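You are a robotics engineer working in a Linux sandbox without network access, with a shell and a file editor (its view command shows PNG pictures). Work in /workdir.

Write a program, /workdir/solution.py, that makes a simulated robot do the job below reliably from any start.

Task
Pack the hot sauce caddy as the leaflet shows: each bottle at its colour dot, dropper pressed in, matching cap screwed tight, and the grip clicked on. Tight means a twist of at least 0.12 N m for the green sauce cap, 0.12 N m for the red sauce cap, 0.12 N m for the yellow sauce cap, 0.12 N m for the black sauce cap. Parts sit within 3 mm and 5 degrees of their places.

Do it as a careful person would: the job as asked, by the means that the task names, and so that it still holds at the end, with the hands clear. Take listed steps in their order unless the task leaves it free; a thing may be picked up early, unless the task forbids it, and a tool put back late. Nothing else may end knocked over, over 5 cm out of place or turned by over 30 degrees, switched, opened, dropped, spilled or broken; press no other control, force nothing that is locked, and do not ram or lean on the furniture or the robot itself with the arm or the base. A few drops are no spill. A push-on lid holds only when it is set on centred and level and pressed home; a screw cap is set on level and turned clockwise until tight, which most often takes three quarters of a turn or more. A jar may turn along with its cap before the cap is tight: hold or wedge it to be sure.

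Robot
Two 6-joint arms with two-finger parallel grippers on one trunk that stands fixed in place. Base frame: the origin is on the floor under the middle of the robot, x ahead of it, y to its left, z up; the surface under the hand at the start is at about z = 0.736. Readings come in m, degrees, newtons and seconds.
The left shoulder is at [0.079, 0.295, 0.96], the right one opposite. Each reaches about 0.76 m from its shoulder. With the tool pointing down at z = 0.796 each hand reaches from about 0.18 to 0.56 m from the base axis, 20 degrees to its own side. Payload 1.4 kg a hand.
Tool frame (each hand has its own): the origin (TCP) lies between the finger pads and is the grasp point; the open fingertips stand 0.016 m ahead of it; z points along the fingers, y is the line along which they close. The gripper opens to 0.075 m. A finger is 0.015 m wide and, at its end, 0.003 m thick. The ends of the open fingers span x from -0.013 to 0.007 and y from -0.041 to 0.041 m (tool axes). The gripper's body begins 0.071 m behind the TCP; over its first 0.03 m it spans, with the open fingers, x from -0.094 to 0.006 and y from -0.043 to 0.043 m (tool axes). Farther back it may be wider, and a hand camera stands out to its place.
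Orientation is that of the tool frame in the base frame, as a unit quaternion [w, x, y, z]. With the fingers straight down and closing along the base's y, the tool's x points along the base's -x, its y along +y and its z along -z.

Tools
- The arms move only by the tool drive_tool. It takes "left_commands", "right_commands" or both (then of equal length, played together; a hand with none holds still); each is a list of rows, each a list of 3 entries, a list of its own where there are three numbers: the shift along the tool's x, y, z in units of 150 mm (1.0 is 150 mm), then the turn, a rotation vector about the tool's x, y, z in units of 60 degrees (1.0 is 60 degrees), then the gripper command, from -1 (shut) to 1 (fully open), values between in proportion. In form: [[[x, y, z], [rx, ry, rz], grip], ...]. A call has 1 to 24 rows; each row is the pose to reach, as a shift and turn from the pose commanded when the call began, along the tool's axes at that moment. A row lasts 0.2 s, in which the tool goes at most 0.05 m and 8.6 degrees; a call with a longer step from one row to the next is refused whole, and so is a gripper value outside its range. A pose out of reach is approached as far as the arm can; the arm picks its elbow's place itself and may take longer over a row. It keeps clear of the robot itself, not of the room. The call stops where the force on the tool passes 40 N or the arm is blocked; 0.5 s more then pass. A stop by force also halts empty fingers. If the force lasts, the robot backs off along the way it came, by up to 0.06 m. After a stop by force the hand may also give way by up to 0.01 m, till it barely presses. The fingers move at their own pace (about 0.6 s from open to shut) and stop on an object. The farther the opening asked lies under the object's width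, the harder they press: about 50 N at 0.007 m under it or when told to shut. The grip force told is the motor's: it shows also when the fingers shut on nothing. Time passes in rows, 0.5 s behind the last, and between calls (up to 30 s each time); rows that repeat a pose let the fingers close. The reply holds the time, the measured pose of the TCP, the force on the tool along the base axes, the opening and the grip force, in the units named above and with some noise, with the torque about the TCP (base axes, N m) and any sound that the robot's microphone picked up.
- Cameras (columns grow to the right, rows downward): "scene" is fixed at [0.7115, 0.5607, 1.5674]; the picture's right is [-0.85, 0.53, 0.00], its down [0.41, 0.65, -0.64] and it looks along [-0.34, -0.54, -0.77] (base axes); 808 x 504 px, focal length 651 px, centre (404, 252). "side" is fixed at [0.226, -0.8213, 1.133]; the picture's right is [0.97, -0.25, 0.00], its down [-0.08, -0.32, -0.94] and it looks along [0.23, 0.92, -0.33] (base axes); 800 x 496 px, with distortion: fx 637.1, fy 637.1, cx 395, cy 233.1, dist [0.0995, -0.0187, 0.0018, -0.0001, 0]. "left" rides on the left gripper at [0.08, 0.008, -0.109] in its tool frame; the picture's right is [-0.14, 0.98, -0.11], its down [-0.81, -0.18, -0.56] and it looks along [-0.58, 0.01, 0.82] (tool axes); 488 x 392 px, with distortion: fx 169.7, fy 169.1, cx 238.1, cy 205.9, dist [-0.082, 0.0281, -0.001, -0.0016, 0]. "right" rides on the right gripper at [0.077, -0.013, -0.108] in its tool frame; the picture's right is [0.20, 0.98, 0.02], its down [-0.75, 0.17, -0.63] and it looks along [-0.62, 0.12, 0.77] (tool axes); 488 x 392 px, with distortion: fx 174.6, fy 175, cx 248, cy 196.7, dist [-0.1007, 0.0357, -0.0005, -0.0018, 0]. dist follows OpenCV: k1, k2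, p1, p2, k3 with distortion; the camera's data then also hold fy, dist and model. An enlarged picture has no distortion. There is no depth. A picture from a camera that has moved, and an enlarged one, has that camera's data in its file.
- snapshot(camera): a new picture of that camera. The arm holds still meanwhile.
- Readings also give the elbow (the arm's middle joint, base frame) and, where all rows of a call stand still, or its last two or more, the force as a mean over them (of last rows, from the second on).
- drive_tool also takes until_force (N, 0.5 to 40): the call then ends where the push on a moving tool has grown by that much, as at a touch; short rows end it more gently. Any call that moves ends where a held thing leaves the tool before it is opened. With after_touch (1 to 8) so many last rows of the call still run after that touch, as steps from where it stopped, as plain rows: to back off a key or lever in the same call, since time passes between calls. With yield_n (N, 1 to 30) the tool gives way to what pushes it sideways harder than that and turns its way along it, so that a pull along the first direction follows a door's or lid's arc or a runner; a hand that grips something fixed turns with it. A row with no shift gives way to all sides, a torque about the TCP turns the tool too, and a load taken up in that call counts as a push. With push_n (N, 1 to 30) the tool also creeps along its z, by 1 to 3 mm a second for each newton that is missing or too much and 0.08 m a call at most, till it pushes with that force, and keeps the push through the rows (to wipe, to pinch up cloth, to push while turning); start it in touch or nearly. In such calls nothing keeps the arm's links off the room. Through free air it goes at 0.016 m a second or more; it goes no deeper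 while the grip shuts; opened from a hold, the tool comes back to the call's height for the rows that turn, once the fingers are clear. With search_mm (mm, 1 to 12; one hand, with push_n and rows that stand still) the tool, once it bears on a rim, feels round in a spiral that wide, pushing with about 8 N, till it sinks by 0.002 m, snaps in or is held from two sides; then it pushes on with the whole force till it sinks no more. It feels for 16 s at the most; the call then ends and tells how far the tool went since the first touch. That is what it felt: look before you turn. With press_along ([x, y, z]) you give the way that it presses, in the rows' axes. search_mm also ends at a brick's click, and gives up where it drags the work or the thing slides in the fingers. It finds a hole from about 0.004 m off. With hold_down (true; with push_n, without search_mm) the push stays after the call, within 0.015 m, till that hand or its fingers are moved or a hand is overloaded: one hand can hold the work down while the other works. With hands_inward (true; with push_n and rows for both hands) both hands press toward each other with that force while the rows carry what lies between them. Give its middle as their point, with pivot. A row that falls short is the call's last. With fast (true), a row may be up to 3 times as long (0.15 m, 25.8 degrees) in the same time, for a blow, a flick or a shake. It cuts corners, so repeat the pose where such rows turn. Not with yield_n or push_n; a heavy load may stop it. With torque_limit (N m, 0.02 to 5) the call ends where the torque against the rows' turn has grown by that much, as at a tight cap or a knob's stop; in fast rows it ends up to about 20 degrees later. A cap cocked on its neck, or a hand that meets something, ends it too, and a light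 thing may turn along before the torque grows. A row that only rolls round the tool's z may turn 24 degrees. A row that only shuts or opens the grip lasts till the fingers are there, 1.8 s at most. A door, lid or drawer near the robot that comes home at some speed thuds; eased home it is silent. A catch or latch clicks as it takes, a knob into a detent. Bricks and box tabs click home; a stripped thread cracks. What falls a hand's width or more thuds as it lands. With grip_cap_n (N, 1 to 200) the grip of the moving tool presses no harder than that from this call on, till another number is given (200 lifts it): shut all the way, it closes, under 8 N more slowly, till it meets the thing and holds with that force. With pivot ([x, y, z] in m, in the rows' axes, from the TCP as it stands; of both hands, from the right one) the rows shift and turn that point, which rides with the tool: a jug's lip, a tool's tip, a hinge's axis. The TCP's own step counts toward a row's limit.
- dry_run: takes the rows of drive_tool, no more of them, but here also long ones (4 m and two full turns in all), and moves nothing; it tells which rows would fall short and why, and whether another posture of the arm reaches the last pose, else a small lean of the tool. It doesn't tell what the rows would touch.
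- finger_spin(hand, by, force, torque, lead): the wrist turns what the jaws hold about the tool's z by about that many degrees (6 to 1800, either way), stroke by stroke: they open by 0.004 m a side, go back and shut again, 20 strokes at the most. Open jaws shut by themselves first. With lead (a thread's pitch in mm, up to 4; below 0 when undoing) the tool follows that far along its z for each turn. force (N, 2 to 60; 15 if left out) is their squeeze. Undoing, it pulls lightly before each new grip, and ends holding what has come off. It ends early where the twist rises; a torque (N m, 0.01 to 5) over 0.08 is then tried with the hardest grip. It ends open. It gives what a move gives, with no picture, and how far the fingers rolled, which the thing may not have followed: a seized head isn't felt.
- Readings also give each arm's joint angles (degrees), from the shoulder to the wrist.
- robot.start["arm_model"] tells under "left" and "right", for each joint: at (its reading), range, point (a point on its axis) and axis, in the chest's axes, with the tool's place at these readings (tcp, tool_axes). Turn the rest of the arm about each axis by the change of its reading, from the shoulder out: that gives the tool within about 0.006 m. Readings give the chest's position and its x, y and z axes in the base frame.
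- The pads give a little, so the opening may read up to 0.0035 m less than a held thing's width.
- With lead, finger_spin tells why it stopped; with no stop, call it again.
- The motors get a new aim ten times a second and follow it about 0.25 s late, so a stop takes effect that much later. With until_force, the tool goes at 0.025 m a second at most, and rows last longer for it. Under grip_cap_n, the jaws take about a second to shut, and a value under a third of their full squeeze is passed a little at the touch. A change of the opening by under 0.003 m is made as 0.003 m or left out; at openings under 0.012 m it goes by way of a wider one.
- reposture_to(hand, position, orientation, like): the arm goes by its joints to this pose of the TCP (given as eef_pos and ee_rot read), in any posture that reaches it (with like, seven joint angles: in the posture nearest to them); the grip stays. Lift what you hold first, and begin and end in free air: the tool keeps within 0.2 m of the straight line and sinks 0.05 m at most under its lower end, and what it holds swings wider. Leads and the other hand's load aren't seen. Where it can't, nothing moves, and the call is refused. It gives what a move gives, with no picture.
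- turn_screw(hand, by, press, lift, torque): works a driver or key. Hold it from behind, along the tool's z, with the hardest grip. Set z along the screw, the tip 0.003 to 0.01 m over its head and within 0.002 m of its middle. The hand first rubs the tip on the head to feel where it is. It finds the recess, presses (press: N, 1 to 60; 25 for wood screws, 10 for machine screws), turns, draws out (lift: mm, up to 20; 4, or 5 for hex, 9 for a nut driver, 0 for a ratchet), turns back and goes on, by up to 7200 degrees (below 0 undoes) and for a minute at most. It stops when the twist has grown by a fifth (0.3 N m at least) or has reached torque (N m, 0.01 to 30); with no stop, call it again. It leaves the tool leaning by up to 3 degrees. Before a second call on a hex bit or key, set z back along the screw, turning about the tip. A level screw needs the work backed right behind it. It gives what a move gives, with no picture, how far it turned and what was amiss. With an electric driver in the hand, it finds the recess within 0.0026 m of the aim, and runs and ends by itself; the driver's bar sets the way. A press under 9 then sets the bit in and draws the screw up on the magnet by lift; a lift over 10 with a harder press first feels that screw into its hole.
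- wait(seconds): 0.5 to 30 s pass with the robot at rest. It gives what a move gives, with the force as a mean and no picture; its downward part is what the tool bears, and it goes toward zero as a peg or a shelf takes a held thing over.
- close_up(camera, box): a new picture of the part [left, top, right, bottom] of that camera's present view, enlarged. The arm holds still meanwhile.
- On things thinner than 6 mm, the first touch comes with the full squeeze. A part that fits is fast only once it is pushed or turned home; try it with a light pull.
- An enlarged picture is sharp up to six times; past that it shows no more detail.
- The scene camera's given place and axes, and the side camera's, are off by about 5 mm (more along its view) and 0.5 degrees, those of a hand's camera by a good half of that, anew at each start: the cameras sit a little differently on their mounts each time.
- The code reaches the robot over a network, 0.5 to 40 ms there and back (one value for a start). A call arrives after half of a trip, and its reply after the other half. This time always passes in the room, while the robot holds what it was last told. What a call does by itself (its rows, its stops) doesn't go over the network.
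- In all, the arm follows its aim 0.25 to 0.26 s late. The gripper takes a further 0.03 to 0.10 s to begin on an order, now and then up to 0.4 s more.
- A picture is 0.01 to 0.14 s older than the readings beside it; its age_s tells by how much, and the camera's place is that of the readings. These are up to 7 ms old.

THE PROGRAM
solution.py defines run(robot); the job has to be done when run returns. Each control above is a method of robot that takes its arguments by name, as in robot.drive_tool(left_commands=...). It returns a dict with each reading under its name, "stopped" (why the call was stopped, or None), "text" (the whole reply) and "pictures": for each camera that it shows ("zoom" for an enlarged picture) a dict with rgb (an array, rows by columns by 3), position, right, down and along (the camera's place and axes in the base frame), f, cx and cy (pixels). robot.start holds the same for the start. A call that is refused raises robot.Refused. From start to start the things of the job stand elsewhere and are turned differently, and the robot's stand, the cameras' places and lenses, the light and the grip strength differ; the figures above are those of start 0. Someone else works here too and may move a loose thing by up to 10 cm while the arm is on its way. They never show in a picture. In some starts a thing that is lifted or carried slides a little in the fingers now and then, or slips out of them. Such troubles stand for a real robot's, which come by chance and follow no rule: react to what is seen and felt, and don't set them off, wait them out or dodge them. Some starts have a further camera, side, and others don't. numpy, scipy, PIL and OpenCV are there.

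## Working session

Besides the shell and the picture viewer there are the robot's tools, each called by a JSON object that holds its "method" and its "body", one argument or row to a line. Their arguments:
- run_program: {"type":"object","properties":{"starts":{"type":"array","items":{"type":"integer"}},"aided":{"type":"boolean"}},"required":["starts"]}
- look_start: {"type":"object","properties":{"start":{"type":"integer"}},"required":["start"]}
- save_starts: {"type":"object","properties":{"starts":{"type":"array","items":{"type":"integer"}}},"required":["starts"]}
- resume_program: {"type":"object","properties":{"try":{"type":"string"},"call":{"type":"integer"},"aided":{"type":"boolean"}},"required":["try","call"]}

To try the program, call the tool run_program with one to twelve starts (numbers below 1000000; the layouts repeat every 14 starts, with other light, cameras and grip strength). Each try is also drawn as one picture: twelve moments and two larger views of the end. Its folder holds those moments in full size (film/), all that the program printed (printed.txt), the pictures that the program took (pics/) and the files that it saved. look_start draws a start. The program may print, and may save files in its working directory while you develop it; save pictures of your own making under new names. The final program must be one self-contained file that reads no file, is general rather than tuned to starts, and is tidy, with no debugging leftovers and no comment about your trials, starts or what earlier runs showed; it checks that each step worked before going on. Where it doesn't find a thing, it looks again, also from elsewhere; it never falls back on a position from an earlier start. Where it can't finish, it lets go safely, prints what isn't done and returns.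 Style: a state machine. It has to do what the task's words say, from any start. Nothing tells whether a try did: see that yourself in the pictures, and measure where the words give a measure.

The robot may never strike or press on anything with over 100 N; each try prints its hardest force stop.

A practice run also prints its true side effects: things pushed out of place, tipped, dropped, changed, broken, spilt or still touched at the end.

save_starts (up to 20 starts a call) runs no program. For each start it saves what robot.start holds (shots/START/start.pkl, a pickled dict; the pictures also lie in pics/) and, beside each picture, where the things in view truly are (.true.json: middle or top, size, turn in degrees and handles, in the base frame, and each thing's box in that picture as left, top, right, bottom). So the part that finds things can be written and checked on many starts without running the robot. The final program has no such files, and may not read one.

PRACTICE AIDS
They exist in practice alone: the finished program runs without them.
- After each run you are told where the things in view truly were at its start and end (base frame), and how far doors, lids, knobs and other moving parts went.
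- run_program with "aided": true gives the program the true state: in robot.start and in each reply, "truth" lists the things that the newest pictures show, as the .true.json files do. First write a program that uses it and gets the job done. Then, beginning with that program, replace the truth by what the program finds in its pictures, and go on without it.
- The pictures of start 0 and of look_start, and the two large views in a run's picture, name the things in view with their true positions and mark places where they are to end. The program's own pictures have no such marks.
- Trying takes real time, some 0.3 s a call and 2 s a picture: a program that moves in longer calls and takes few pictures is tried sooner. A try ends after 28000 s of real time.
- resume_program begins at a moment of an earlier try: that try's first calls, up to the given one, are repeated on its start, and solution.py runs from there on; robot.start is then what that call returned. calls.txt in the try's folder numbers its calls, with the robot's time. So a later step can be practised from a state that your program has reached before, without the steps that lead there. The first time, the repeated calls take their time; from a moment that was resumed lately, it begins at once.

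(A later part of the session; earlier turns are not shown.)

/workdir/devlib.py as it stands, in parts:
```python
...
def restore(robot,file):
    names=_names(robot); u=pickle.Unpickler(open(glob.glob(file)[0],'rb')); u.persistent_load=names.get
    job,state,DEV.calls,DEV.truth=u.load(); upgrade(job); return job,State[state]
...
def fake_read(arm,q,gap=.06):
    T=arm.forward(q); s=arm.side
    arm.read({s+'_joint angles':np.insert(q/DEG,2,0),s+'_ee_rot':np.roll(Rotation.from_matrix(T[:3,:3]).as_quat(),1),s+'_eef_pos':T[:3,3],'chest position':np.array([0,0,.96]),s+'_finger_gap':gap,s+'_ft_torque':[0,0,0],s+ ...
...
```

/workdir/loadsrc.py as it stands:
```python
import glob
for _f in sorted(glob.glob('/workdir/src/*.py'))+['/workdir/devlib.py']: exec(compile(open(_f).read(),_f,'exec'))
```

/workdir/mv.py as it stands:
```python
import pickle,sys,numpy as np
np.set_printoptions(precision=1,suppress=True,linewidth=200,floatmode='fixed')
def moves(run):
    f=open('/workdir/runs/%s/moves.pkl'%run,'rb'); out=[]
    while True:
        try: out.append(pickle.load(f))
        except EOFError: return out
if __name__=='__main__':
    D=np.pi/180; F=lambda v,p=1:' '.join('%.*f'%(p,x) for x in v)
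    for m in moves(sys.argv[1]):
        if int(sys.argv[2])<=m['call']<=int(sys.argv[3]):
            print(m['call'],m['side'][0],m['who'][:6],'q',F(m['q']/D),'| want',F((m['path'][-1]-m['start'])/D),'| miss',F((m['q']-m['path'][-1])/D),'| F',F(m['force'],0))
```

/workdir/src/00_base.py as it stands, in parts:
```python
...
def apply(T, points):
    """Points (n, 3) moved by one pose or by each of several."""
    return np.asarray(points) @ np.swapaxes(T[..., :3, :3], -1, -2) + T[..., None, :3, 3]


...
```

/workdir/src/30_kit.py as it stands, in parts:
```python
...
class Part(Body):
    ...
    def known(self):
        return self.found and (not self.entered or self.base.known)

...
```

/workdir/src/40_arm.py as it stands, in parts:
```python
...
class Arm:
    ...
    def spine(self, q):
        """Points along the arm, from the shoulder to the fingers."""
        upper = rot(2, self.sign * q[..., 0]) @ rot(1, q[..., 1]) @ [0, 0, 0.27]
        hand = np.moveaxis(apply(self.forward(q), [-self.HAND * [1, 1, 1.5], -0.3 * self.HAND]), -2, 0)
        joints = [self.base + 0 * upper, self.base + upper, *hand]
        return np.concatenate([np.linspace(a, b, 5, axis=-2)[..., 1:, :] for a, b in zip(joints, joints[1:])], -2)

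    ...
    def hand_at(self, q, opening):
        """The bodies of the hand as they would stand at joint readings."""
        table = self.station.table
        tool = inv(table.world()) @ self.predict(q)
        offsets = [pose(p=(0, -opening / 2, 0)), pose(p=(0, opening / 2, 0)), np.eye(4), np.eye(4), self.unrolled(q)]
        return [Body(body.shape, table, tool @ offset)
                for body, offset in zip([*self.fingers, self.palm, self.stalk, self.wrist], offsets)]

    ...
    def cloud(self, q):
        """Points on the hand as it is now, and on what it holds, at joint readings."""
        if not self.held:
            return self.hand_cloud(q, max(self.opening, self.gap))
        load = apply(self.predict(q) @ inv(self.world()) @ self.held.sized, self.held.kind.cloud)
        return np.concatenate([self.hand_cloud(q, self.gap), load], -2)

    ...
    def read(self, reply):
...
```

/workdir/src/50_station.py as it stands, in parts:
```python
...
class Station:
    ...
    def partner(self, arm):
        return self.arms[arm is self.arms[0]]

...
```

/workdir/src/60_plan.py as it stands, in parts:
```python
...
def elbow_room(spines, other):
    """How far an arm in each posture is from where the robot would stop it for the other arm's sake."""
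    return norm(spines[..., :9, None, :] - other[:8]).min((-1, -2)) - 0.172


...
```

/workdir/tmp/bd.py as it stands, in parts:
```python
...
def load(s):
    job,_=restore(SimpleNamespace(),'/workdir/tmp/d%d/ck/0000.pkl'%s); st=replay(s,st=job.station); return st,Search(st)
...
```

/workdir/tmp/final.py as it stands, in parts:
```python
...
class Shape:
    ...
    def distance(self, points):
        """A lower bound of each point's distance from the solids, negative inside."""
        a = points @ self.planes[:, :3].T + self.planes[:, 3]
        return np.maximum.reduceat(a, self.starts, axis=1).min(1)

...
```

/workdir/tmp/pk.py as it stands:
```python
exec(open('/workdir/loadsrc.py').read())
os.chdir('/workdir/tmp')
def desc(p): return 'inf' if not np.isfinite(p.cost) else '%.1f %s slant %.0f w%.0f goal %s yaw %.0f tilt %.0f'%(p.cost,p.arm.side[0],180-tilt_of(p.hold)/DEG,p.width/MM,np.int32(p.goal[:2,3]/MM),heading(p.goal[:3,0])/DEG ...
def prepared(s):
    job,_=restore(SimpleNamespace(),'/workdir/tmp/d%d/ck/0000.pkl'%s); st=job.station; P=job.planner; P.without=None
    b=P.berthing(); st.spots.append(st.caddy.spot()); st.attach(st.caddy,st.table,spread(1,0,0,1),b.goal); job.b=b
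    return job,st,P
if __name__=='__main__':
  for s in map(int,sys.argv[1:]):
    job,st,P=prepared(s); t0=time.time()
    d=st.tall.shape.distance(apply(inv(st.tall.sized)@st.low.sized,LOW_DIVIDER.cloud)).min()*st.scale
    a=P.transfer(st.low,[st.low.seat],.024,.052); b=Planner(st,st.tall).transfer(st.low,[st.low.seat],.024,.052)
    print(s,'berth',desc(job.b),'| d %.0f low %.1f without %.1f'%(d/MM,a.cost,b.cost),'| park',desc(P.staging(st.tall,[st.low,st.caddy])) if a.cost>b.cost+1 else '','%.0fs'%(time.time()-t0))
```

{"method": "run_program", "body": {
  "starts": [0,2,3,5,6,7,8,9,10,12],
  "aided": true
}}

```text
start 0: the program ran to its end; ended at 1787 s after 2078 calls; force stops 0; side effects: none; picture: runs/038_start0/film.png
truly, at the start (base frame, m): sauce caddy middle [0.558, 0.03, 0.762], turned -17.0 degrees; low divider middle [0.569, -0.2, 0.767], turned 104.0 degrees; tall divider middle [0.617, -0.18, 0.829], turned 103.0 degrees; green sauce bottle middle [0.445, 0.283, 0.811], turned 23.0 degrees; red sauce bottle middle [0.43, 0.204, 0.811], turned 142.0 degrees; yellow sauce bottle middle [0.557, 0.163, 0.811], turned -61.0 degrees; black sauce bottle middle [0.575, 0.261, 0.811], turned 97.0 degrees; caddy grip middle [0.489, -0.159, 0.756], turned -138.0 degrees; dropper insert middle [0.422, -0.325, 0.744], turned -19.0 degrees; green sauce cap middle [0.352, 0.278, 0.76], turned -94.0 degrees; dropper insert middle [0.383, -0.286, 0.744], turned -66.0 degrees; red sauce cap middle [0.381, 0.375, 0.75], turned -63.0 degrees; dropper insert middle [0.552, -0.295, 0.753], turned -171.0 degrees; yellow sauce cap middle [0.368, 0.182, 0.76], turned -41.0 degrees; dropper insert middle [0.599, -0.323, 0.744], turned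 120.0 degrees; black sauce cap middle [0.338, 0.138, 0.76], turned -128.0 degrees
truly, at the end (base frame, m): sauce caddy middle [0.386, -0.002, 0.762], turned 0.0 degrees; low divider middle [0.386, -0.002, 0.764], turned -90.0 degrees; tall divider middle [0.386, -0.002, 0.826], turned 180.0 degrees; green sauce bottle middle [0.357, -0.028, 0.808], turned -83.0 degrees; red sauce bottle middle [0.414, -0.028, 0.808], turned 104.0 degrees; yellow sauce bottle middle [0.357, 0.024, 0.808], turned -122.0 degrees; black sauce bottle middle [0.415, 0.024, 0.808], turned -1.0 degrees; caddy grip middle [0.386, -0.002, 0.909], turned 180.0 degrees; dropper insert middle [0.357, 0.024, 0.876], turned 15.0 degrees; green sauce cap middle [0.357, -0.028, 0.874], turned -102.0 degrees; dropper insert middle [0.357, -0.028, 0.876], turned -94.0 degrees; red sauce cap middle [0.414, -0.028, 0.874], turned -46.0 degrees; dropper insert middle [0.415, 0.024, 0.876], turned -135.0 degrees; yellow sauce cap middle [0.357, 0.024, 0.874], turned -1.0 degrees; dropper insert middle [0.414, -0.028, 0.876], turned 162.0 degrees; black sauce cap middle [0.415, 0.024, 0.874], turned -35.0 degrees
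The caddy is packed.

start 2: the program ran to its end; ended at 1853 s after 2225 calls; force stops 0; side effects: none; picture: runs/038_start2/film.png
truly, at the start (base frame, m): sauce caddy middle [0.496, -0.066, 0.773], turned 147.0 degrees; low divider middle [0.451, -0.268, 0.778], turned 75.0 degrees; tall divider middle [0.515, -0.285, 0.84], turned 75.0 degrees; green sauce bottle middle [0.438, 0.241, 0.823], turned -80.0 degrees; red sauce bottle middle [0.42, 0.134, 0.823], turned 87.0 degrees; yellow sauce bottle middle [0.518, 0.117, 0.823], turned -79.0 degrees; black sauce bottle middle [0.563, 0.201, 0.823], turned 11.0 degrees; caddy grip middle [0.397, -0.223, 0.768], turned -176.0 degrees; dropper insert middle [0.437, -0.397, 0.755], turned -42.0 degrees; green sauce cap middle [0.325, 0.192, 0.772], turned 156.0 degrees; dropper insert middle [0.37, -0.394, 0.755], turned 101.0 degrees; red sauce cap middle [0.366, 0.313, 0.772], turned 152.0 degrees; dropper insert middle [0.544, -0.273, 0.765], turned -88.0 degrees; yellow sauce cap middle [0.381, 0.169, 0.772], turned -10.0 degrees; dropper insert middle [0.334, -0.308, 0.765], turned 90.0 degrees; black sauce cap middle [0.353, 0.261, 0.772], turned 42.0 degrees
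truly, at the end (base frame, m): sauce caddy middle [0.385, -0.01, 0.773], turned 179.0 degrees; low divider middle [0.385, -0.01, 0.775], turned 89.0 degrees; tall divider middle [0.385, -0.01, 0.837], turned 0.0 degrees; green sauce bottle middle [0.413, 0.015, 0.819], turned -15.0 degrees; red sauce bottle middle [0.355, 0.017, 0.819], turned -5.0 degrees; yellow sauce bottle middle [0.415, -0.037, 0.819], turned -56.0 degrees; black sauce bottle middle [0.356, -0.036, 0.819], turned -120.0 degrees; caddy grip middle [0.385, -0.01, 0.92], turned 180.0 degrees; dropper insert middle [0.413, 0.015, 0.887], turned 19.0 degrees; green sauce cap middle [0.413, 0.015, 0.885], turned -89.0 degrees; dropper insert middle [0.355, 0.017, 0.887], turned -134.0 degrees; red sauce cap middle [0.355, 0.017, 0.885], turned 134.0 degrees; yellow sauce cap middle [0.415, -0.037, 0.885], turned -3.0 degrees; dropper insert middle [0.415, -0.037, 0.887], turned 129.0 degrees; black sauce cap middle [0.356, -0.036, 0.885], turned -18.0 degrees; divider board middle [0.423, -0.261, 0.759], turned -105.0 degrees
BOTTLES: the left arm was stopped: stopped in row 5 (left hand): the held thing left the tool; the commanded pose is now the measured one
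The caddy is packed.

start 3: the program ran to its end; ended at 2502 s after 2755 calls; force stops 0; side effects: sauce cap black is still touched; picture: runs/038_start3/film.png
truly, at the start (base frame, m): sauce caddy middle [0.524, 0.031, 0.76], turned -26.0 degrees; low divider middle [0.524, -0.172, 0.766], turned 81.0 degrees; tall divider middle [0.569, -0.164, 0.828], turned 83.0 degrees; green sauce bottle middle [0.513, 0.287, 0.81], turned 59.0 degrees; red sauce bottle middle [0.624, 0.279, 0.81], turned 135.0 degrees; yellow sauce bottle middle [0.584, 0.231, 0.81], turned 77.0 degrees; black sauce bottle middle [0.488, 0.204, 0.81], turned -177.0 degrees; caddy grip middle [0.452, -0.077, 0.755], turned 142.0 degrees; dropper insert middle [0.442, -0.253, 0.752], turned 44.0 degrees; green sauce cap middle [0.398, 0.306, 0.758], turned 20.0 degrees; dropper insert middle [0.364, -0.094, 0.742], turned 77.0 degrees; red sauce cap middle [0.483, 0.474, 0.748], turned 124.0 degrees; dropper insert middle [0.535, -0.289, 0.742], turned -43.0 degrees; yellow sauce cap middle [0.42, 0.226, 0.758], turned 83.0 degrees; dropper insert middle [0.633, -0.229, 0.742], turned 44.0 degrees; black sauce cap middle [0.413, 0.268, 0.758], turned -89.0 degrees
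truly, at the end (base frame, m): sauce caddy middle [0.403, 0.055, 0.76], turned -1.0 degrees; low divider middle [0.403, 0.055, 0.763], turned 89.0 degrees; tall divider middle [0.404, 0.055, 0.825], turned 179.0 degrees; green sauce bottle middle [0.373, 0.028, 0.807], turned -119.0 degrees; red sauce bottle middle [0.432, 0.029, 0.807], turned 172.0 degrees; yellow sauce bottle middle [0.375, 0.081, 0.807], turned 1.0 degrees; black sauce bottle middle [0.436, 0.078, 0.807], turned -121.0 degrees; caddy grip middle [0.452, -0.077, 0.755], turned 142.0 degrees; dropper insert middle [0.375, 0.081, 0.876], turned 63.0 degrees; green sauce cap middle [0.373, 0.028, 0.874], turned -103.0 degrees; dropper insert middle [0.373, 0.028, 0.876], turned 24.0 degrees; red sauce cap middle [0.432, 0.029, 0.874], turned 18.0 degrees; dropper insert middle [0.436, 0.078, 0.876], turned -31.0 degrees; yellow sauce cap middle [0.375, 0.081, 0.874], turned 117.0 degrees; black sauce cap middle [0.437, 0.077, 0.899], turned -24.0 degrees; bottle board middle [0.518, 0.29, 0.739], turned -95.0 degrees
BOTTLES: the left arm was stopped: stopped in row 5 (left hand): the held thing left the tool; the commanded pose is now the measured one
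CAPS: the green cap doesn't enter its seat
CAPS: the left arm was stopped: stopped in row 10 (left hand): the held thing left the tool; the commanded pose is now the measured one
CAPS: the black cap doesn't enter its seat
RECOVER: the black cap can't be set down as it is held
RECOVER: the black cap can't be set down as it is held
RECOVER: the black cap can't be set down as it is held
RECOVER: the black cap can't be set down as it is held
RECOVER: the black cap can't be set down as it is held
RECOVER: the black cap can't be set down as it is held
RECOVER: the black cap can't be set down as it is held
RECOVER: the black cap can't be set down as it is held
RECOVER: the black cap can't be set down as it is held
RECOVER: the black cap can't be set down as it is held
RECOVER: the black cap can't be set down as it is held
RECOVER: the black cap can't be set down as it is held
RECOVER: the black cap can't be set down as it is held
RECOVER: the black cap can't be set down as it is held
RECOVER: the black cap can't be set down as it is held
RECOVER: the black cap can't be set down as it is held
RECOVER: the black cap can't be set down as it is held
RECOVER: the black cap can't be set down as it is held
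RECOVER: the black cap can't be set down as it is held
RECOVER: the black cap can't be set down as it is held
RECOVER: the black cap can't be set down as it is held
GIVE_UP: the black cap can't be set down as it is held
Not done: grip, black cap

start 5: the program ran to its end; ended at 527 s after 1203 calls; force stops 0; side effects: none; picture: runs/038_start5/film.png
truly, at the start (base frame, m): sauce caddy middle [0.528, 0.037, 0.775], turned -79.0 degrees; low divider middle [0.516, -0.196, 0.78], turned 98.0 degrees; tall divider middle [0.567, -0.186, 0.849], turned 105.0 degrees; green sauce bottle middle [0.658, 0.291, 0.829], turned -67.0 degrees; red sauce bottle middle [0.581, 0.171, 0.829], turned 149.0 degrees; yellow sauce bottle middle [0.67, 0.166, 0.829], turned -131.0 degrees; black sauce bottle middle [0.528, 0.265, 0.829], turned 100.0 degrees; caddy grip middle [0.45, -0.224, 0.769], turned -115.0 degrees; dropper insert middle [0.561, -0.096, 0.765], turned 110.0 degrees; green sauce cap middle [0.358, 0.242, 0.76], turned -93.0 degrees; dropper insert middle [0.49, -0.34, 0.755], turned -64.0 degrees; red sauce cap middle [0.444, 0.432, 0.762], turned 7.0 degrees; dropper insert middle [0.487, -0.277, 0.765], turned -160.0 degrees; yellow sauce cap middle [0.455, 0.217, 0.772], turned -51.0 degrees; dropper insert middle [0.356, -0.258, 0.765], turned -99.0 degrees; black sauce cap middle [0.398, 0.281, 0.772], turned -123.0 degrees
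truly, at the end (base frame, m): sauce caddy middle [0.397, 0.0, 0.775], turned 0.0 degrees; low divider middle [0.471, -0.408, 0.804], turned -144.0 degrees; tall divider middle [0.568, -0.186, 0.849], turned 105.0 degrees; green sauce bottle middle [0.658, 0.291, 0.829], turned -67.0 degrees; red sauce bottle middle [0.581, 0.171, 0.829], turned 149.0 degrees; yellow sauce bottle middle [0.67, 0.166, 0.829], turned -131.0 degrees; black sauce bottle middle [0.528, 0.265, 0.829], turned 100.0 degrees; caddy grip middle [0.451, -0.224, 0.769], turned -115.0 degrees; dropper insert middle [0.561, -0.096, 0.765], turned 110.0 degrees; green sauce cap middle [0.358, 0.242, 0.76], turned -93.0 degrees; dropper insert middle [0.49, -0.34, 0.755], turned -64.0 degrees; red sauce cap middle [0.444, 0.432, 0.762], turned 7.0 degrees; dropper insert middle [0.488, -0.277, 0.765], turned -160.0 degrees; yellow sauce cap middle [0.455, 0.217, 0.772], turned -51.0 degrees; dropper insert middle [0.357, -0.258, 0.765], turned -99.0 degrees; black sauce cap middle [0.398, 0.281, 0.772], turned -123.0 degrees
DIVIDERS: the low divider is stuck on its way in
SURVEY: the right arm was stopped: stopped in row 13 (right hand): the held thing left the tool; the commanded pose is now the measured one
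DIVIDERS: no hand can move the low divider
DIVIDERS: no hand can move the low divider
DIVIDERS: no hand can move the low divider
DIVIDERS: no hand can move the low divider
DIVIDERS: no hand can move the low divider
DIVIDERS: the low divider isn't in sight
DIVIDERS: the low divider isn't in sight
DIVIDERS: the low divider isn't in sight
DIVIDERS: no hand can move the low divider
DIVIDERS: the low divider has been tried too often
Not done: green bottle, red bottle, yellow bottle, black bottle, tall divider, low divider, grip, green cap, red cap, yellow cap, black cap, dropper, dropper, dropper, dropper

start 6: the program ran to its end; ended at 2438 s after 2550 calls; force stops 0; side effects: none; picture: runs/038_start6/film.png
truly, at the start (base frame, m): sauce caddy middle [0.584, 0.091, 0.762], turned 101.0 degrees; low divider middle [0.541, -0.19, 0.767], turned 82.0 degrees; tall divider middle [0.628, -0.196, 0.829], turned 80.0 degrees; green sauce bottle middle [0.582, 0.273, 0.812], turned -27.0 degrees; red sauce bottle middle [0.433, 0.301, 0.812], turned 50.0 degrees; yellow sauce bottle middle [0.543, 0.209, 0.812], turned -117.0 degrees; black sauce bottle middle [0.539, 0.327, 0.812], turned -50.0 degrees; caddy grip middle [0.471, -0.155, 0.757], turned 97.0 degrees; dropper insert middle [0.561, -0.281, 0.754], turned -30.0 degrees; green sauce cap middle [0.346, 0.244, 0.761], turned -27.0 degrees; dropper insert middle [0.505, -0.305, 0.744], turned -103.0 degrees; red sauce cap middle [0.346, 0.406, 0.75], turned 47.0 degrees; dropper insert middle [0.409, -0.173, 0.754], turned -115.0 degrees; yellow sauce cap middle [0.37, 0.155, 0.761], turned -82.0 degrees; dropper insert middle [0.478, -0.236, 0.754], turned 75.0 degrees; black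 sauce cap middle [0.356, 0.206, 0.761], turned -115.0 degrees
truly, at the end (base frame, m): sauce caddy middle [0.387, 0.022, 0.762], turned 6.0 degrees; low divider middle [0.387, 0.022, 0.764], turned 96.0 degrees; tall divider middle [0.386, 0.022, 0.826], turned -174.0 degrees; green sauce bottle middle [0.361, -0.008, 0.808], turned 96.0 degrees; red sauce bottle middle [0.42, -0.001, 0.808], turned -14.0 degrees; yellow sauce bottle middle [0.354, 0.045, 0.808], turned -178.0 degrees; black sauce bottle middle [0.414, 0.052, 0.808], turned -144.0 degrees; caddy grip middle [0.386, 0.022, 0.909], turned -174.0 degrees; green sauce cap middle [0.361, -0.008, 0.874], turned 26.0 degrees; dropper insert middle [0.42, -0.001, 0.876], turned -66.0 degrees; red sauce cap middle [0.42, -0.001, 0.874], turned 50.0 degrees; dropper insert middle [0.354, 0.045, 0.876], turned -71.0 degrees; yellow sauce cap middle [0.354, 0.045, 0.874], turned -36.0 degrees; dropper insert middle [0.414, 0.052, 0.876], turned 115.0 degrees; black sauce cap middle [0.414, 0.052, 0.874], turned 2.0 degrees; bottle board middle [0.453, 0.262, 0.741], turned -69.0 degrees
TIGHTEN: the hand doesn't get to the yellow cap
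TIGHTEN: the hand doesn't get to the yellow cap
TIGHTEN: the hand doesn't get to the yellow cap
TIGHTEN: the hand doesn't get to the yellow cap
TIGHTEN: the hand doesn't get to the yellow cap
TIGHTEN: the hand doesn't get to the yellow cap
The caddy is packed.

start 7: the program ran to its end; ended at 1971 s after 2095 calls; force stops 0; side effects: none; picture: runs/038_start7/film.png
truly, at the start (base frame, m): sauce caddy middle [0.487, -0.014, 0.777], turned 140.0 degrees; low divider middle [0.504, -0.229, 0.783], turned 94.0 degrees; tall divider middle [0.575, -0.224, 0.849], turned 94.0 degrees; green sauce bottle middle [0.446, 0.288, 0.829], turned 132.0 degrees; red sauce bottle middle [0.469, 0.149, 0.829], turned 14.0 degrees; yellow sauce bottle middle [0.684, 0.357, 0.769], turned -83.0 degrees; black sauce bottle middle [0.587, 0.204, 0.829], turned 88.0 degrees; caddy grip middle [0.428, -0.177, 0.772], turned 42.0 degrees; dropper insert middle [0.367, -0.163, 0.771], turned -134.0 degrees; green sauce cap middle [0.383, 0.126, 0.774], turned -92.0 degrees; dropper insert middle [0.445, -0.331, 0.768], turned -32.0 degrees; red sauce cap middle [0.402, 0.415, 0.765], turned 40.0 degrees; dropper insert middle [0.543, -0.325, 0.768], turned 31.0 degrees; yellow sauce cap middle [0.353, 0.196, 0.774], turned 7.0 degrees; dropper insert middle [0.362, -0.239, 0.768], turned -174.0 degrees; black sauce cap middle [0.328, 0.233, 0.774], turned -90.0 degrees
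truly, at the end (base frame, m): sauce caddy middle [0.386, -0.002, 0.777], turned 180.0 degrees; low divider middle [0.386, -0.002, 0.78], turned 90.0 degrees; tall divider middle [0.386, -0.002, 0.846], turned 180.0 degrees; green sauce bottle middle [0.418, 0.024, 0.826], turned -150.0 degrees; red sauce bottle middle [0.356, 0.025, 0.826], turned -31.0 degrees; yellow sauce bottle middle [0.419, -0.029, 0.826], turned -78.0 degrees; black sauce bottle middle [0.355, -0.029, 0.826], turned 117.0 degrees; caddy grip middle [0.386, -0.002, 0.935], turned 0.0 degrees; dropper insert middle [0.356, 0.025, 0.899], turned -101.0 degrees; green sauce cap middle [0.418, 0.024, 0.897], turned 149.0 degrees; dropper insert middle [0.418, 0.024, 0.899], turned 12.0 degrees; red sauce cap middle [0.356, 0.025, 0.897], turned -177.0 degrees; dropper insert middle [0.355, -0.029, 0.899], turned 19.0 degrees; yellow sauce cap middle [0.419, -0.029, 0.897], turned 165.0 degrees; dropper insert middle [0.419, -0.029, 0.899], turned 121.0 degrees; black sauce cap middle [0.355, -0.029, 0.897], turned 73.0 degrees
TIGHTEN: the hand doesn't get to the red cap
The caddy is packed.

start 8: the program ran to its end; ended at 1880 s after 2203 calls; force stops 0; side effects: none; picture: runs/038_start8/film.png
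truly, at the start (base frame, m): sauce caddy middle [0.518, -0.097, 0.768], turned 137.0 degrees; low divider middle [0.478, -0.325, 0.773], turned 84.0 degrees; tall divider middle [0.547, -0.332, 0.838], turned 84.0 degrees; green sauce bottle middle [0.462, 0.16, 0.82], turned 176.0 degrees; red sauce bottle middle [0.603, 0.084, 0.82], turned 89.0 degrees; yellow sauce bottle middle [0.466, 0.083, 0.82], turned 121.0 degrees; black sauce bottle middle [0.587, 0.14, 0.82], turned 122.0 degrees; caddy grip middle [0.418, -0.359, 0.762], turned -78.0 degrees; dropper insert middle [0.349, -0.448, 0.749], turned 12.0 degrees; green sauce cap middle [0.37, 0.091, 0.766], turned -169.0 degrees; dropper insert middle [0.303, -0.269, 0.749], turned 74.0 degrees; red sauce cap middle [0.384, 0.259, 0.766], turned 160.0 degrees; dropper insert middle [0.289, -0.327, 0.749], turned 105.0 degrees; yellow sauce cap middle [0.39, 0.141, 0.766], turned -147.0 degrees; dropper insert middle [0.384, -0.274, 0.759], turned 134.0 degrees; black sauce cap middle [0.338, 0.168, 0.766], turned -64.0 degrees
truly, at the end (base frame, m): sauce caddy middle [0.385, -0.042, 0.768], turned 180.0 degrees; low divider middle [0.385, -0.042, 0.77], turned 90.0 degrees; tall divider middle [0.385, -0.042, 0.835], turned -180.0 degrees; green sauce bottle middle [0.415, -0.015, 0.816], turned 78.0 degrees; red sauce bottle middle [0.356, -0.014, 0.816], turned 18.0 degrees; yellow sauce bottle middle [0.416, -0.071, 0.816], turned -166.0 degrees; black sauce bottle middle [0.354, -0.07, 0.816], turned 174.0 degrees; caddy grip middle [0.385, -0.042, 0.923], turned 0.0 degrees; dropper insert middle [0.354, -0.07, 0.888], turned 26.0 degrees; green sauce cap middle [0.415, -0.015, 0.885],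 turned -36.0 degrees; dropper insert middle [0.416, -0.071, 0.888], turned 58.0 degrees; red sauce cap middle [0.356, -0.014, 0.885], turned -143.0 degrees; dropper insert middle [0.356, -0.014, 0.888], turned 99.0 degrees; yellow sauce cap middle [0.416, -0.071, 0.885], turned -54.0 degrees; dropper insert middle [0.415, -0.015, 0.888], turned 155.0 degrees; black sauce cap middle [0.354, -0.07, 0.885], turned -14.0 degrees
TIGHTEN: the hand doesn't get to the red cap
The caddy is packed.

start 9: the program ran to its end; ended at 1300 s after 1596 calls; force stops 0; side effects: none; picture: runs/038_start9/film.png
truly, at the start (base frame, m): sauce caddy middle [0.535, 0.013, 0.768], turned -17.0 degrees; low divider middle [0.503, -0.206, 0.773], turned 73.0 degrees; tall divider middle [0.574, -0.228, 0.842], turned 73.0 degrees; green sauce bottle middle [0.505, 0.201, 0.822], turned -142.0 degrees; red sauce bottle middle [0.583, 0.171, 0.822], turned -83.0 degrees; yellow sauce bottle middle [0.478, 0.303, 0.822], turned 110.0 degrees; black sauce bottle middle [0.582, 0.288, 0.822], turned 107.0 degrees; caddy grip middle [0.409, -0.189, 0.762], turned 47.0 degrees; dropper insert middle [0.4, -0.129, 0.758], turned -67.0 degrees; green sauce cap middle [0.407, 0.236, 0.765], turned -98.0 degrees; dropper insert middle [0.618, -0.203, 0.758], turned -54.0 degrees; red sauce cap middle [0.402, 0.411, 0.754], turned 162.0 degrees; dropper insert middle [0.451, -0.288, 0.758], turned 136.0 degrees; yellow sauce cap middle [0.372, 0.192, 0.765], turned 94.0 degrees; dropper insert middle [0.365, -0.258, 0.758], turned 92.0 degrees; black sauce cap middle [0.393, 0.308, 0.765], turned -153.0 degrees
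truly, at the end (base frame, m): sauce caddy middle [0.386, 0.053, 0.768], turned 0.0 degrees; low divider middle [0.386, 0.053, 0.77], turned 90.0 degrees; tall divider middle [0.386, 0.053, 0.839], turned 0.0 degrees; green sauce bottle middle [0.355, 0.024, 0.819], turned 137.0 degrees; red sauce bottle middle [0.419, 0.026, 0.819], turned -60.0 degrees; yellow sauce bottle middle [0.355, 0.081, 0.819], turned 27.0 degrees; black sauce bottle middle [0.419, 0.081, 0.819], turned 8.0 degrees; caddy grip middle [0.445, -0.231, 0.762], turned 44.0 degrees; dropper insert middle [0.355, 0.081, 0.895], turned -58.0 degrees; green sauce cap middle [0.407, 0.236, 0.765], turned -98.0 degrees; dropper insert middle [0.419, 0.081, 0.895], turned -44.0 degrees; red sauce cap middle [0.402, 0.411, 0.754], turned 162.0 degrees; dropper insert middle [0.419, 0.026, 0.895], turned 177.0 degrees; yellow sauce cap middle [0.355, 0.081, 0.897], turned -3.0 degrees; dropper insert middle [0.355, 0.024, 0.895], turned 106.0 degrees; black sauce cap middle [0.393, 0.308, 0.765], turned -153.0 degrees
DROPPERS: the dropper isn't where it was
DROPPERS: the dropper isn't where it was
TIGHTEN: the right arm was stopped: out of reach
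TIGHTEN: the right arm was stopped: out of reach
TIGHTEN: the right arm was stopped: out of reach
TIGHTEN: the right arm was stopped: out of reach
TIGHTEN: the right arm was stopped: out of reach
TIGHTEN: the right arm was stopped: out of reach
TIGHTEN: the right arm was stopped: out of reach
TIGHTEN: the hand doesn't get to the yellow cap
TIGHTEN: the right arm was stopped: out of reach
TIGHTEN: the yellow cap has been tried too often
Not done: grip, green cap, red cap, yellow cap (not tight), black cap

start 10: the program ran to its end; ended at 2137 s after 2718 calls; force stops 0; side effects: none; picture: runs/038_start10/film.png
truly, at the start (base frame, m): sauce caddy middle [0.512, 0.14, 0.774], turned 168.0 degrees; low divider middle [0.564, -0.069, 0.78], turned 110.0 degrees; tall divider middle [0.63, -0.045, 0.844], turned 110.0 degrees; green sauce bottle middle [0.568, 0.345, 0.826], turned 142.0 degrees; red sauce bottle middle [0.567, 0.424, 0.826], turned 114.0 degrees; yellow sauce bottle middle [0.456, 0.439, 0.826], turned -75.0 degrees; black sauce bottle middle [0.472, 0.321, 0.826], turned -104.0 degrees; caddy grip middle [0.481, -0.112, 0.769], turned -57.0 degrees; dropper insert middle [0.435, -0.059, 0.766], turned -170.0 degrees; green sauce cap middle [0.341, 0.333, 0.772], turned 126.0 degrees; dropper insert middle [0.532, -0.082, 0.765], turned 69.0 degrees; red sauce cap middle [0.36, 0.553, 0.762], turned 36.0 degrees; dropper insert middle [0.387, -0.023, 0.765], turned -25.0 degrees; yellow sauce cap middle [0.362, 0.297, 0.772], turned 19.0 degrees; black sauce cap middle [0.393, 0.407, 0.772], turned 157.0 degrees; bottle board middle [0.471, 0.4, 0.752], turned -85.0 degrees
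truly, at the end (base frame, m): sauce caddy middle [0.388, 0.103, 0.774], turned -180.0 degrees; low divider middle [0.388, 0.103, 0.777], turned 90.0 degrees; tall divider middle [0.388, 0.104, 0.841], turned -180.0 degrees; green sauce bottle middle [0.42, 0.129, 0.822], turned 20.0 degrees; red sauce bottle middle [0.357, 0.13, 0.822], turned 47.0 degrees; yellow sauce bottle middle [0.418, 0.077, 0.822], turned -173.0 degrees; black sauce bottle middle [0.358, 0.075, 0.822], turned 161.0 degrees; caddy grip middle [0.481, -0.112, 0.769], turned -57.0 degrees; dropper insert middle [0.418, 0.077, 0.894], turned -9.0 degrees; green sauce cap middle [0.42, 0.129, 0.892], turned 70.0 degrees; dropper insert middle [0.42, 0.129, 0.894], turned 31.0 degrees; red sauce cap middle [0.357, 0.13, 0.899], turned -56.0 degrees; dropper insert middle [0.357, 0.13, 0.894], turned 59.0 degrees; yellow sauce cap middle [0.362, 0.297, 0.772], turned 19.0 degrees; dropper insert middle [0.358, 0.075, 0.894], turned 126.0 degrees; black sauce cap middle [0.393, 0.407, 0.772], turned 157.0 degrees
DIVIDERS: the tall divider doesn't enter its seat
DROPPERS: the dropper isn't where it was
DROPPERS: the fingers missed the dropper
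DROPPERS: the fingers missed the dropper
DROPPERS: the dropper can't be set down as it is held
DROPPERS: the dropper can't be set down as it is held
DROPPERS: the dropper can't be set down as it is held
DROPPERS: the dropper isn't where it was
TIGHTEN: the hands can't get at the red cap
TIGHTEN: the hands can't get at the red cap
TIGHTEN: the hands can't get at the red cap
TIGHTEN: the hands can't get at the red cap
TIGHTEN: the hands can't get at the red cap
TIGHTEN: the hands can't get at the red cap
TIGHTEN: the hands can't get at the red cap
TIGHTEN: the hands can't get at the red cap
TIGHTEN: the hands can't get at the red cap
TIGHTEN: the red cap has been tried too often
Not done: grip, red cap (not tight), yellow cap, black cap

start 12: the program ran to its end; ended at 1790 s after 2024 calls; force stops 0; side effects: none; picture: runs/038_start12/film.png
truly, at the start (base frame, m): sauce caddy middle [0.424, -0.056, 0.756], turned -91.0 degrees; low divider middle [0.461, -0.317, 0.761], turned 73.0 degrees; tall divider middle [0.538, -0.343, 0.821], turned 75.0 degrees; green sauce bottle middle [0.658, 0.145, 0.748], turned 88.0 degrees; red sauce bottle middle [0.439, 0.137, 0.804], turned 7.0 degrees; yellow sauce bottle middle [0.438, 0.208, 0.804], turned 3.0 degrees; black sauce bottle middle [0.512, 0.195, 0.804], turned 24.0 degrees; caddy grip middle [0.401, -0.29, 0.751], turned 89.0 degrees; dropper insert middle [0.372, -0.358, 0.748], turned 99.0 degrees; green sauce cap middle [0.347, 0.205, 0.754], turned -158.0 degrees; dropper insert middle [0.495, -0.412, 0.748], turned -5.0 degrees; red sauce cap middle [0.436, 0.316, 0.744], turned 53.0 degrees; dropper insert middle [0.543, -0.248, 0.748], turned -24.0 degrees; yellow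 sauce cap middle [0.318, 0.071, 0.754], turned -148.0 degrees; dropper insert middle [0.331, -0.415, 0.739], turned -90.0 degrees; black sauce cap middle [0.351, 0.146, 0.754], turned 10.0 degrees
truly, at the end (base frame, m): sauce caddy middle [0.387, -0.029, 0.756], turned 0.0 degrees; low divider middle [0.387, -0.029, 0.758], turned 90.0 degrees; tall divider middle [0.387, -0.029, 0.818], turned 0.0 degrees; green sauce bottle middle [0.359, -0.055, 0.801], turned -28.0 degrees; red sauce bottle middle [0.415, -0.055, 0.801], turned 74.0 degrees; yellow sauce bottle middle [0.359, -0.001, 0.801], turned -68.0 degrees; black sauce bottle middle [0.415, -0.003, 0.801], turned -74.0 degrees; caddy grip middle [0.387, -0.029, 0.9], turned 0.0 degrees; dropper insert middle [0.359, -0.055, 0.867], turned 92.0 degrees; green sauce cap middle [0.359, -0.055, 0.865], turned -148.0 degrees; dropper insert middle [0.415, -0.003, 0.867], turned 62.0 degrees; red sauce cap middle [0.415, -0.055, 0.865], turned 86.0 degrees; dropper insert middle [0.415, -0.055, 0.867], turned -5.0 degrees; yellow sauce cap middle [0.359, -0.001, 0.865], turned -18.0 degrees; dropper insert middle [0.359, -0.001, 0.867], turned 30.0 degrees; black sauce cap middle [0.415, -0.003, 0.865], turned 99.0 degrees
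The caddy is packed.
```

```bash
cd /workdir; rm -rf runs/038*/pics; for s in 9 6 7 8 10; do echo == $s; grep -E "screwing|out of reach, |TROUBLE TIGHT|berth" runs/038_start$s/log.txt | sed 's/approached as far as the arm can//' | cut -c1-170 | head -12; done
```

```text
== 9
[101] berth 2.8 [390.0  55.0 739.3] 0.0
[969] screwing yellow cap right cost 5.8 slant 14 stroke 75
[991] TEXT right hand out of reach, : row 1 (row 1: the arm would meet the other arm; short by 0.009 m and 1.0 degrees)
[991] TROUBLE TIGHTEN the right arm was stopped: out of reach
[1030] screwing yellow cap right cost 5.8 slant 14 stroke 75
[1052] TEXT right hand out of reach, : row 1 (row 1: the arm would meet the other arm; short by 0.013 m and 1.0 degrees)
[1052] TROUBLE TIGHTEN the right arm was stopped: out of reach
[1093] screwing yellow cap right cost 6.0 slant 14 stroke 70
[1115] TEXT right hand out of reach, : row 3 (row 3: the arm would meet the other arm; short by 0.006 m and 1.0 degrees)
[1115] TROUBLE TIGHTEN the right arm was stopped: out of reach
[1154] screwing yellow cap right cost 5.9 slant 14 stroke 70
[1177] TEXT right hand out of reach, : row 1 (row 1: the arm would meet the other arm; short by 0.005 m and 1.0 degrees)
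== 6
[102] berth 3.1 [390.0  20.0 737.0] 6.0
[992] screwing red cap left cost 6.2 slant 21 stroke 60
[1267] screwing green cap left cost 5.8 slant 14 stroke 90
[1525] screwing black cap right cost 5.3 slant 21 stroke 75
[1793] screwing yellow cap right cost 5.5 slant 14 stroke 90
[1840] TROUBLE TIGHTEN the hand doesn't get to the yellow cap
[1867] screwing yellow cap right cost 5.5 slant 14 stroke 90
[1916] TROUBLE TIGHTEN the hand doesn't get to the yellow cap
[1942] screwing yellow cap right cost 5.6 slant 14 stroke 90
[1997] TROUBLE TIGHTEN the hand doesn't get to the yellow cap
[2023] screwing yellow cap right cost 5.7 slant 14 stroke 90
[2072] TROUBLE TIGHTEN the hand doesn't get to the yellow cap
== 7
[100] berth 2.2 [390.0   0.0 748.6] 0.0
[855] screwing black cap left cost 5.7 slant 14 stroke 85
[1140] screwing yellow cap left cost 5.7 slant 14 stroke 85
[1367] screwing green cap right cost 5.5 slant 14 stroke 90
[1637] screwing red cap right cost 5.8 slant 28 stroke 70
[1831] TROUBLE TIGHTEN the hand doesn't get to the red cap
[1858] screwing red cap right cost 5.2 slant 21 stroke 85
== 8
[103] berth 2.5 [390.0 -40.0 740.6] 0.0
[959] screwing black cap left cost 6.1 slant 14 stroke 75
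[1212] screwing green cap right cost 5.5 slant 14 stroke 90
[1452] screwing red cap right cost 5.8 slant 28 stroke 75
[1499] TROUBLE TIGHTEN the hand doesn't get to the red cap
[1527] screwing red cap right cost 6.2 slant 14 stroke 90
[1804] screwing yellow cap left cost 6.0 slant 21 stroke 55
== 10
[213] berth 3.9 [390.0  95.0 748.8] 0.0
[1754] screwing green cap right cost 10.8 slant 28 stroke 25
[2428] TROUBLE TIGHTEN the hands can't get at the red cap
[2458] TROUBLE TIGHTEN the hands can't get at the red cap
[2490] TROUBLE TIGHTEN the hands can't get at the red cap
[2523] TROUBLE TIGHTEN the hands can't get at the red cap
[2553] TROUBLE TIGHTEN the hands can't get at the red cap
[2583] TROUBLE TIGHTEN the hands can't get at the red cap
[2613] TROUBLE TIGHTEN the hands can't get at the red cap
[2646] TROUBLE TIGHTEN the hands can't get at the red cap
[2676] TROUBLE TIGHTEN the hands can't get at the red cap
[2706] TROUBLE TIGHTEN the red cap has been tried too often
```

```bash
cd /workdir && python mv.py 038_start9 970 992 | cut -c1-170 | tail -9; echo; python mv.py 038_start6 1817 1841 | cut -c1-170;  awk '{n=substr($1,2)+0} n>=1810&&n<=1840' runs/038_start6/log.txt | cut -c1-170
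```

```text
971 l travel q 7.5 47.2 104.3 64.5 11.7 51.9 | want -27.9 37.2 6.0 13.0 -69.6 75.6 | miss -0.1 -0.3 0.6 -0.5 0.2 -0.6 | F -0 0 1
979 l glide q 7.5 51.4 102.7 61.3 12.2 52.6 | want -0.0 3.9 -0.6 -3.2 0.7 1.0 | miss -0.0 0.3 -0.9 0.0 -0.2 -0.3 | F -2 -1 1
980 l glide q 7.9 54.8 102.9 57.6 12.5 53.6 | want 0.3 4.0 0.1 -3.4 0.2 0.3 | miss 0.1 -0.5 0.1 -0.3 0.1 0.7 | F -2 -1 2
981 l settle q 7.5 55.1 102.9 57.7 12.5 53.3 | want -0.4 0.4 0.0 0.2 0.0 -0.5 | miss 0.0 -0.1 0.0 -0.1 -0.0 0.2 | F -0 -2 1
984 r travel q 54.4 50.2 37.3 87.0 78.8 -90.3 | want 58.1 61.9 -69.7 14.4 -10.3 -92.1 | miss -0.2 0.0 -0.0 0.4 -0.3 -0.2 | F -3 -5 -2

1817 r settle q 47.9 48.8 48.3 86.2 75.5 -105.5 | want 0.0 0.1 0.0 0.7 0.0 0.0 | miss -0.0 -0.1 0.0 -0.4 0.1 -0.1 | F -0 1 1
1818 r settle q 47.9 48.7 48.7 86.2 75.5 -105.5 | want 0.0 0.1 0.0 0.4 0.0 0.0 | miss 0.0 -0.1 0.4 -0.5 -0.0 0.0 | F 1 2 1
1819 r glide q 48.4 46.7 53.3 83.3 76.1 -105.4 | want 0.4 -0.4 5.0 -1.6 0.3 0.2 | miss 0.1 -1.6 -0.4 -1.2 0.3 -0.1 | F 3 3 4
1820 r settle q 48.1 46.9 53.3 83.6 76.0 -105.4 | want -0.3 1.7 0.4 1.3 -0.4 0.1 | miss 0.1 -1.6 -0.4 -1.0 0.3 -0.1 | F 2 2 10
1821 r settle q 48.1 46.9 53.2 83.7 75.9 -105.4 | want -0.1 1.6 0.4 1.0 -0.3 0.1 | miss 0.0 -1.5 -0.5 -0.9 0.2 -0.1 | F 2 2 9
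1822 r settle q 48.1 46.9 53.2 83.8 75.9 -105.4 | want -0.0 1.5 0.5 0.9 -0.2 0.1 | miss 0.0 -1.5 -0.5 -0.8 0.2 -0.1 | F 1 2 10
1823 r settle q 48.1 46.9 53.2 83.8 75.9 -105.4 | want -0.0 1.5 0.5 0.8 -0.2 0.1 | miss 0.0 -1.5 -0.5 -0.8 0.2 -0.1 | F 2 1 11
1824 r screw q 47.0 39.7 65.9 61.1 86.7 -14.9 | want -0.1 -5.2 12.4 -22.3 9.4 91.0 | miss -1.0 -2.0 0.3 -0.4 1.5 -0.5 | F 4 1 6
1828 r screw q 48.7 47.5 52.0 84.7 74.7 -105.4 | want 1.3 8.7 -12.2 23.4 -11.0 -90.6 | miss 0.4 -0.9 -1.7 0.2 -1.0 -0.0 | F -3 -2 6
1833 r settle q 48.7 46.8 53.5 83.3 74.8 -105.2 | want -0.6 0.5 2.7 -0.5 1.4 0.5 | miss 0.6 -1.3 -1.2 -1.0 -1.3 -0.3 | F -0 3 15
1834 r settle q 48.7 46.8 53.5 83.7 74.9 -105.1 | want -0.6 1.3 1.2 1.0 1.3 0.3 | miss 0.6 -1.2 -1.2 -0.6 -1.2 -0.2 | F -2 3 11
1835 r settle q 48.6 46.8 53.5 83.6 74.8 -105.1 | want -0.6 1.2 1.2 0.6 1.2 0.2 | miss 0.5 -1.2 -1.2 -0.7 -1.3 -0.2 | F -2 3 11
1836 r settle q 48.6 46.8 53.5 83.6 74.8 -104.9 | want -0.5 1.2 1.2 0.7 1.3 0.2 | miss 0.5 -1.2 -1.2 -0.7 -1.3 -0.0 | F -2 3 14
1838 r settle q 48.6 46.6 53.9 83.3 74.7 -105.0 | want -0.5 1.4 1.3 1.0 1.9 0.0 | miss 0.4 -1.5 -0.8 -1.0 -1.4 0.0 | F -2 3 13
1839 r settle q 48.5 46.3 54.3 83.0 74.6 -105.0 | want -0.4 1.5 0.8 1.0 1.4 0.0 | miss 0.4 -1.7 -0.4 -1.3 -1.5 -0.0 | F 0 4 14
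1840 r settle q 48.5 46.4 54.2 83.0 74.5 -105.0 | want -0.4 1.7 0.4 1.3 1.5 0.0 | miss 0.3 -1.6 -0.5 -1.3 -1.6 0.0 | F -1 5 14
[1811]   fit yellow cap x2 16 #846 le 0.97/1.0 d2.3 #847 ri 0.96/0.9 d1.7 #848 sc 0.96/0.8 d2.3 #849 si 0.97/1.0 d2.3
[1814]   fit yellow bottle x2 0 #850 le !0.57/0.3 d0.0 #851 si !0.53/0.2 d0.0
[1818]   settle [17.2  1.3  2.8  2.1  1.0]
[1823]   settle [15.0 14.0 13.7 13.5 13.3]
[1832]   fit yellow cap x2 39 #852 le 0.91/0.4 d2.5 #853 ri 0.94/0.8 d3.2 #854 sc 0.91/0.6 d2.3 #855 si 0.95/0.8 d2.4
[1837] regain right  [ 0.0 -0.2 -0.1 -0.3 -0.6 -0.1]
[1840]   settle [17.7 17.1 16.3 16.2 16.1 16.3 16.2 16.5]
[1840] TROUBLE TIGHTEN the hand doesn't get to the yellow cap
[1840] STATE RECOVER t 1591 cpu 99 mb 514
```

```bash
cd /workdir && cat > tmp/nr.py <<'E'
import sys; A=sys.argv[1:]; sys.argv=sys.argv[:1]
exec(open('/workdir/tmp/pk.py').read())
def moves(run):
    h=open('/workdir/runs/%s/moves.pkl'%run,'rb'); M=[]
    while 1:
        try: M.append(pickle.load(h))
        except EOFError: return M
def at(run,call,gap=.033):
    f=[f for f in sorted(glob.glob('/workdir/runs/%s/ck/*'%run)) if int(f[-8:-4])<=call][-1]
    job,_=restore(SimpleNamespace(),f); st=job.station; M=moves(run)
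    for a in st.arms: fake_read(a,[m for m in M if m['call']<=call and m['side']==a.side][-1]['q'],gap)
    return job,st
def nearest(st,a):
    o=st.partner(a); N=['f0','f1','palm','cam','wrist']; out=[]
    for n,b in zip(N,a.hand_at(a.q,a.gap)):
        loc=b.shape.cloud(4*MM); p=apply(b.sized,loc)
        for m,c in list(zip(N,o.hand_at(o.q,o.gap)))+[(str(k),k) for k in st.known()]:
            l=apply(inv(c.sized),p); d=c.shape.distance(l); out.append((d.min()/MM,n,np.int32(loc[d.argmin()]/MM),m,np.int32(l[d.argmin()]/MM)))
    for r in sorted(out,key=lambda r:r[0])[:7]: print('%.1f'%r[0],*r[1:])
    print('elbow',elbow_room(a.spine(a.q),o.spine(o.q))/MM,'q',a.q/DEG,o.q/DEG)
if A:
    job,st=at(A[0],int(A[1])); nearest(st,st.arms[A[2]=='r'])
E
python tmp/nr.py 038_start6 1823 r; python mv.py 038_start7 1820 1831 | cut -c1-170 | tail -3; python tmp/nr.py 038_start7 1830 r;  python mv.py 038_start8 1490 1499 | cut -c1-170 | tail -2; python tmp/nr.py 038_start8 1498 r; python tmp/nr.py 038_start9 990 r
```

```text
-1.5 f1 [ 1  0 16] yellow cap [ 0 10 28]
3.7 f1 [ 7  6 -5] tall divider [ 26  -6 178]
10.5 f1 [ 1  0 16] dropper [ 0 10 26]
11.3 f0 [-6  0 16] yellow cap [-10 -22  31]
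17.9 f0 [ 7  0 16] dropper [-22 -16  26]
18.9 f1 [ 7  3 16] yellow bottle [ -2  16 156]
20.7 f0 [ 7  0 16] yellow bottle [-22 -16 158]
elbow 80.17433815428848 q [  48.1   46.9   53.2   83.8   75.9 -105.4] [ 13.6  47.7 126.2 -17.7  11.9 111.2]
1829 r settle q 51.1 21.2 94.9 40.5 101.0 18.7 | want -0.2 0.4 0.2 -4.6 0.0 0.2 | miss 0.2 -0.4 -0.2 4.5 0.0 0.5 | F -6 -1 8
1830 r settle q 51.1 21.2 94.9 40.5 101.1 18.4 | want -0.2 0.4 0.2 -4.5 0.0 -0.6 | miss 0.2 -0.3 -0.2 4.5 0.0 0.3 | F -6 -2 7
1831 r settle q 51.1 21.2 95.0 40.4 101.1 18.2 | want -0.2 0.3 0.2 -4.5 0.0 -0.3 | miss 0.1 -0.3 -0.1 4.4 -0.0 0.1 | F -6 -2 8
-2.2 f1 [-14   0   7] red cap [-9  6 22]
-0.4 f0 [-18  -6  -5] tall divider [-24   2 166]
3.3 f1 [-6  0 16] dropper [-12   4   9]
3.5 f1 [-6  0 16] red bottle [-12   4 141]
7.7 f1 [-93  26 -52] cam [ 99  -7 -92]
9.0 f0 [ 2 -5 -1] black cap [-9 21 30]
9.0 f0 [-14   0   7] red cap [  6 -21  23]
elbow 95.45737973350782 q [ 51.1  21.2  94.9  40.5 101.1  18.4] [ 16.0  37.6 121.2   7.9  21.3 106.6]
1498 r settle q 47.8 16.8 102.8 37.4 103.5 22.7 | want -0.2 0.2 0.1 -3.2 0.2 -0.0 | miss 0.2 -0.2 -0.1 3.1 -0.2 -0.0 | F -5 -0 6
1499 r settle q 47.8 16.8 102.8 37.4 103.5 22.7 | want -0.2 0.2 0.1 -3.1 0.2 -0.0 | miss 0.1 -0.2 -0.1 3.1 -0.2 -0.0 | F -5 -1 5
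-4.9 f1 [-11   0  10] red cap [-3  7 23]
-0.8 f0 [-18  -6  -5] tall divider [ 23  -2 171]
2.8 f1 [-6  0 16] dropper [-5  7 14]
4.9 f1 [ 1  0 16] red bottle [-12   4 142]
7.5 f1 [-87  26 -45] cam [ 98 -14 -92]
10.4 f0 [-14   0   7] red cap [  9 -22  28]
12.2 f0 [ 5 -4  4] black cap [-9 24 27]
elbow 96.19133310475608 q [ 47.8  16.8 102.8  37.4 103.5  22.7] [ 22.2  41.9 116.7   4.2  21.5 113.3]
9.8 f1 [7 0 6] tall divider [-34   9 184]
16.0 f1 [ 7  0 16] yellow cap [ -6 -16  45]
17.7 f0 [ 7  0 16] yellow cap [11  9 47]
27.3 f1 [ 7  0 16] dropper [ -6 -16  43]
27.9 f0 [ 7  0 16] dropper [11  9 45]
28.6 f0 [  7   0 -12] tall divider [-13  31 203]
34.7 f1 [ 7  3 16] dropper [-8 36 43]
elbow 40.24051752908447 q [ 54.4  50.2  37.3  87.0  78.8 -90.3] [  7.5  55.1 102.9  57.7  12.5  53.3]
```

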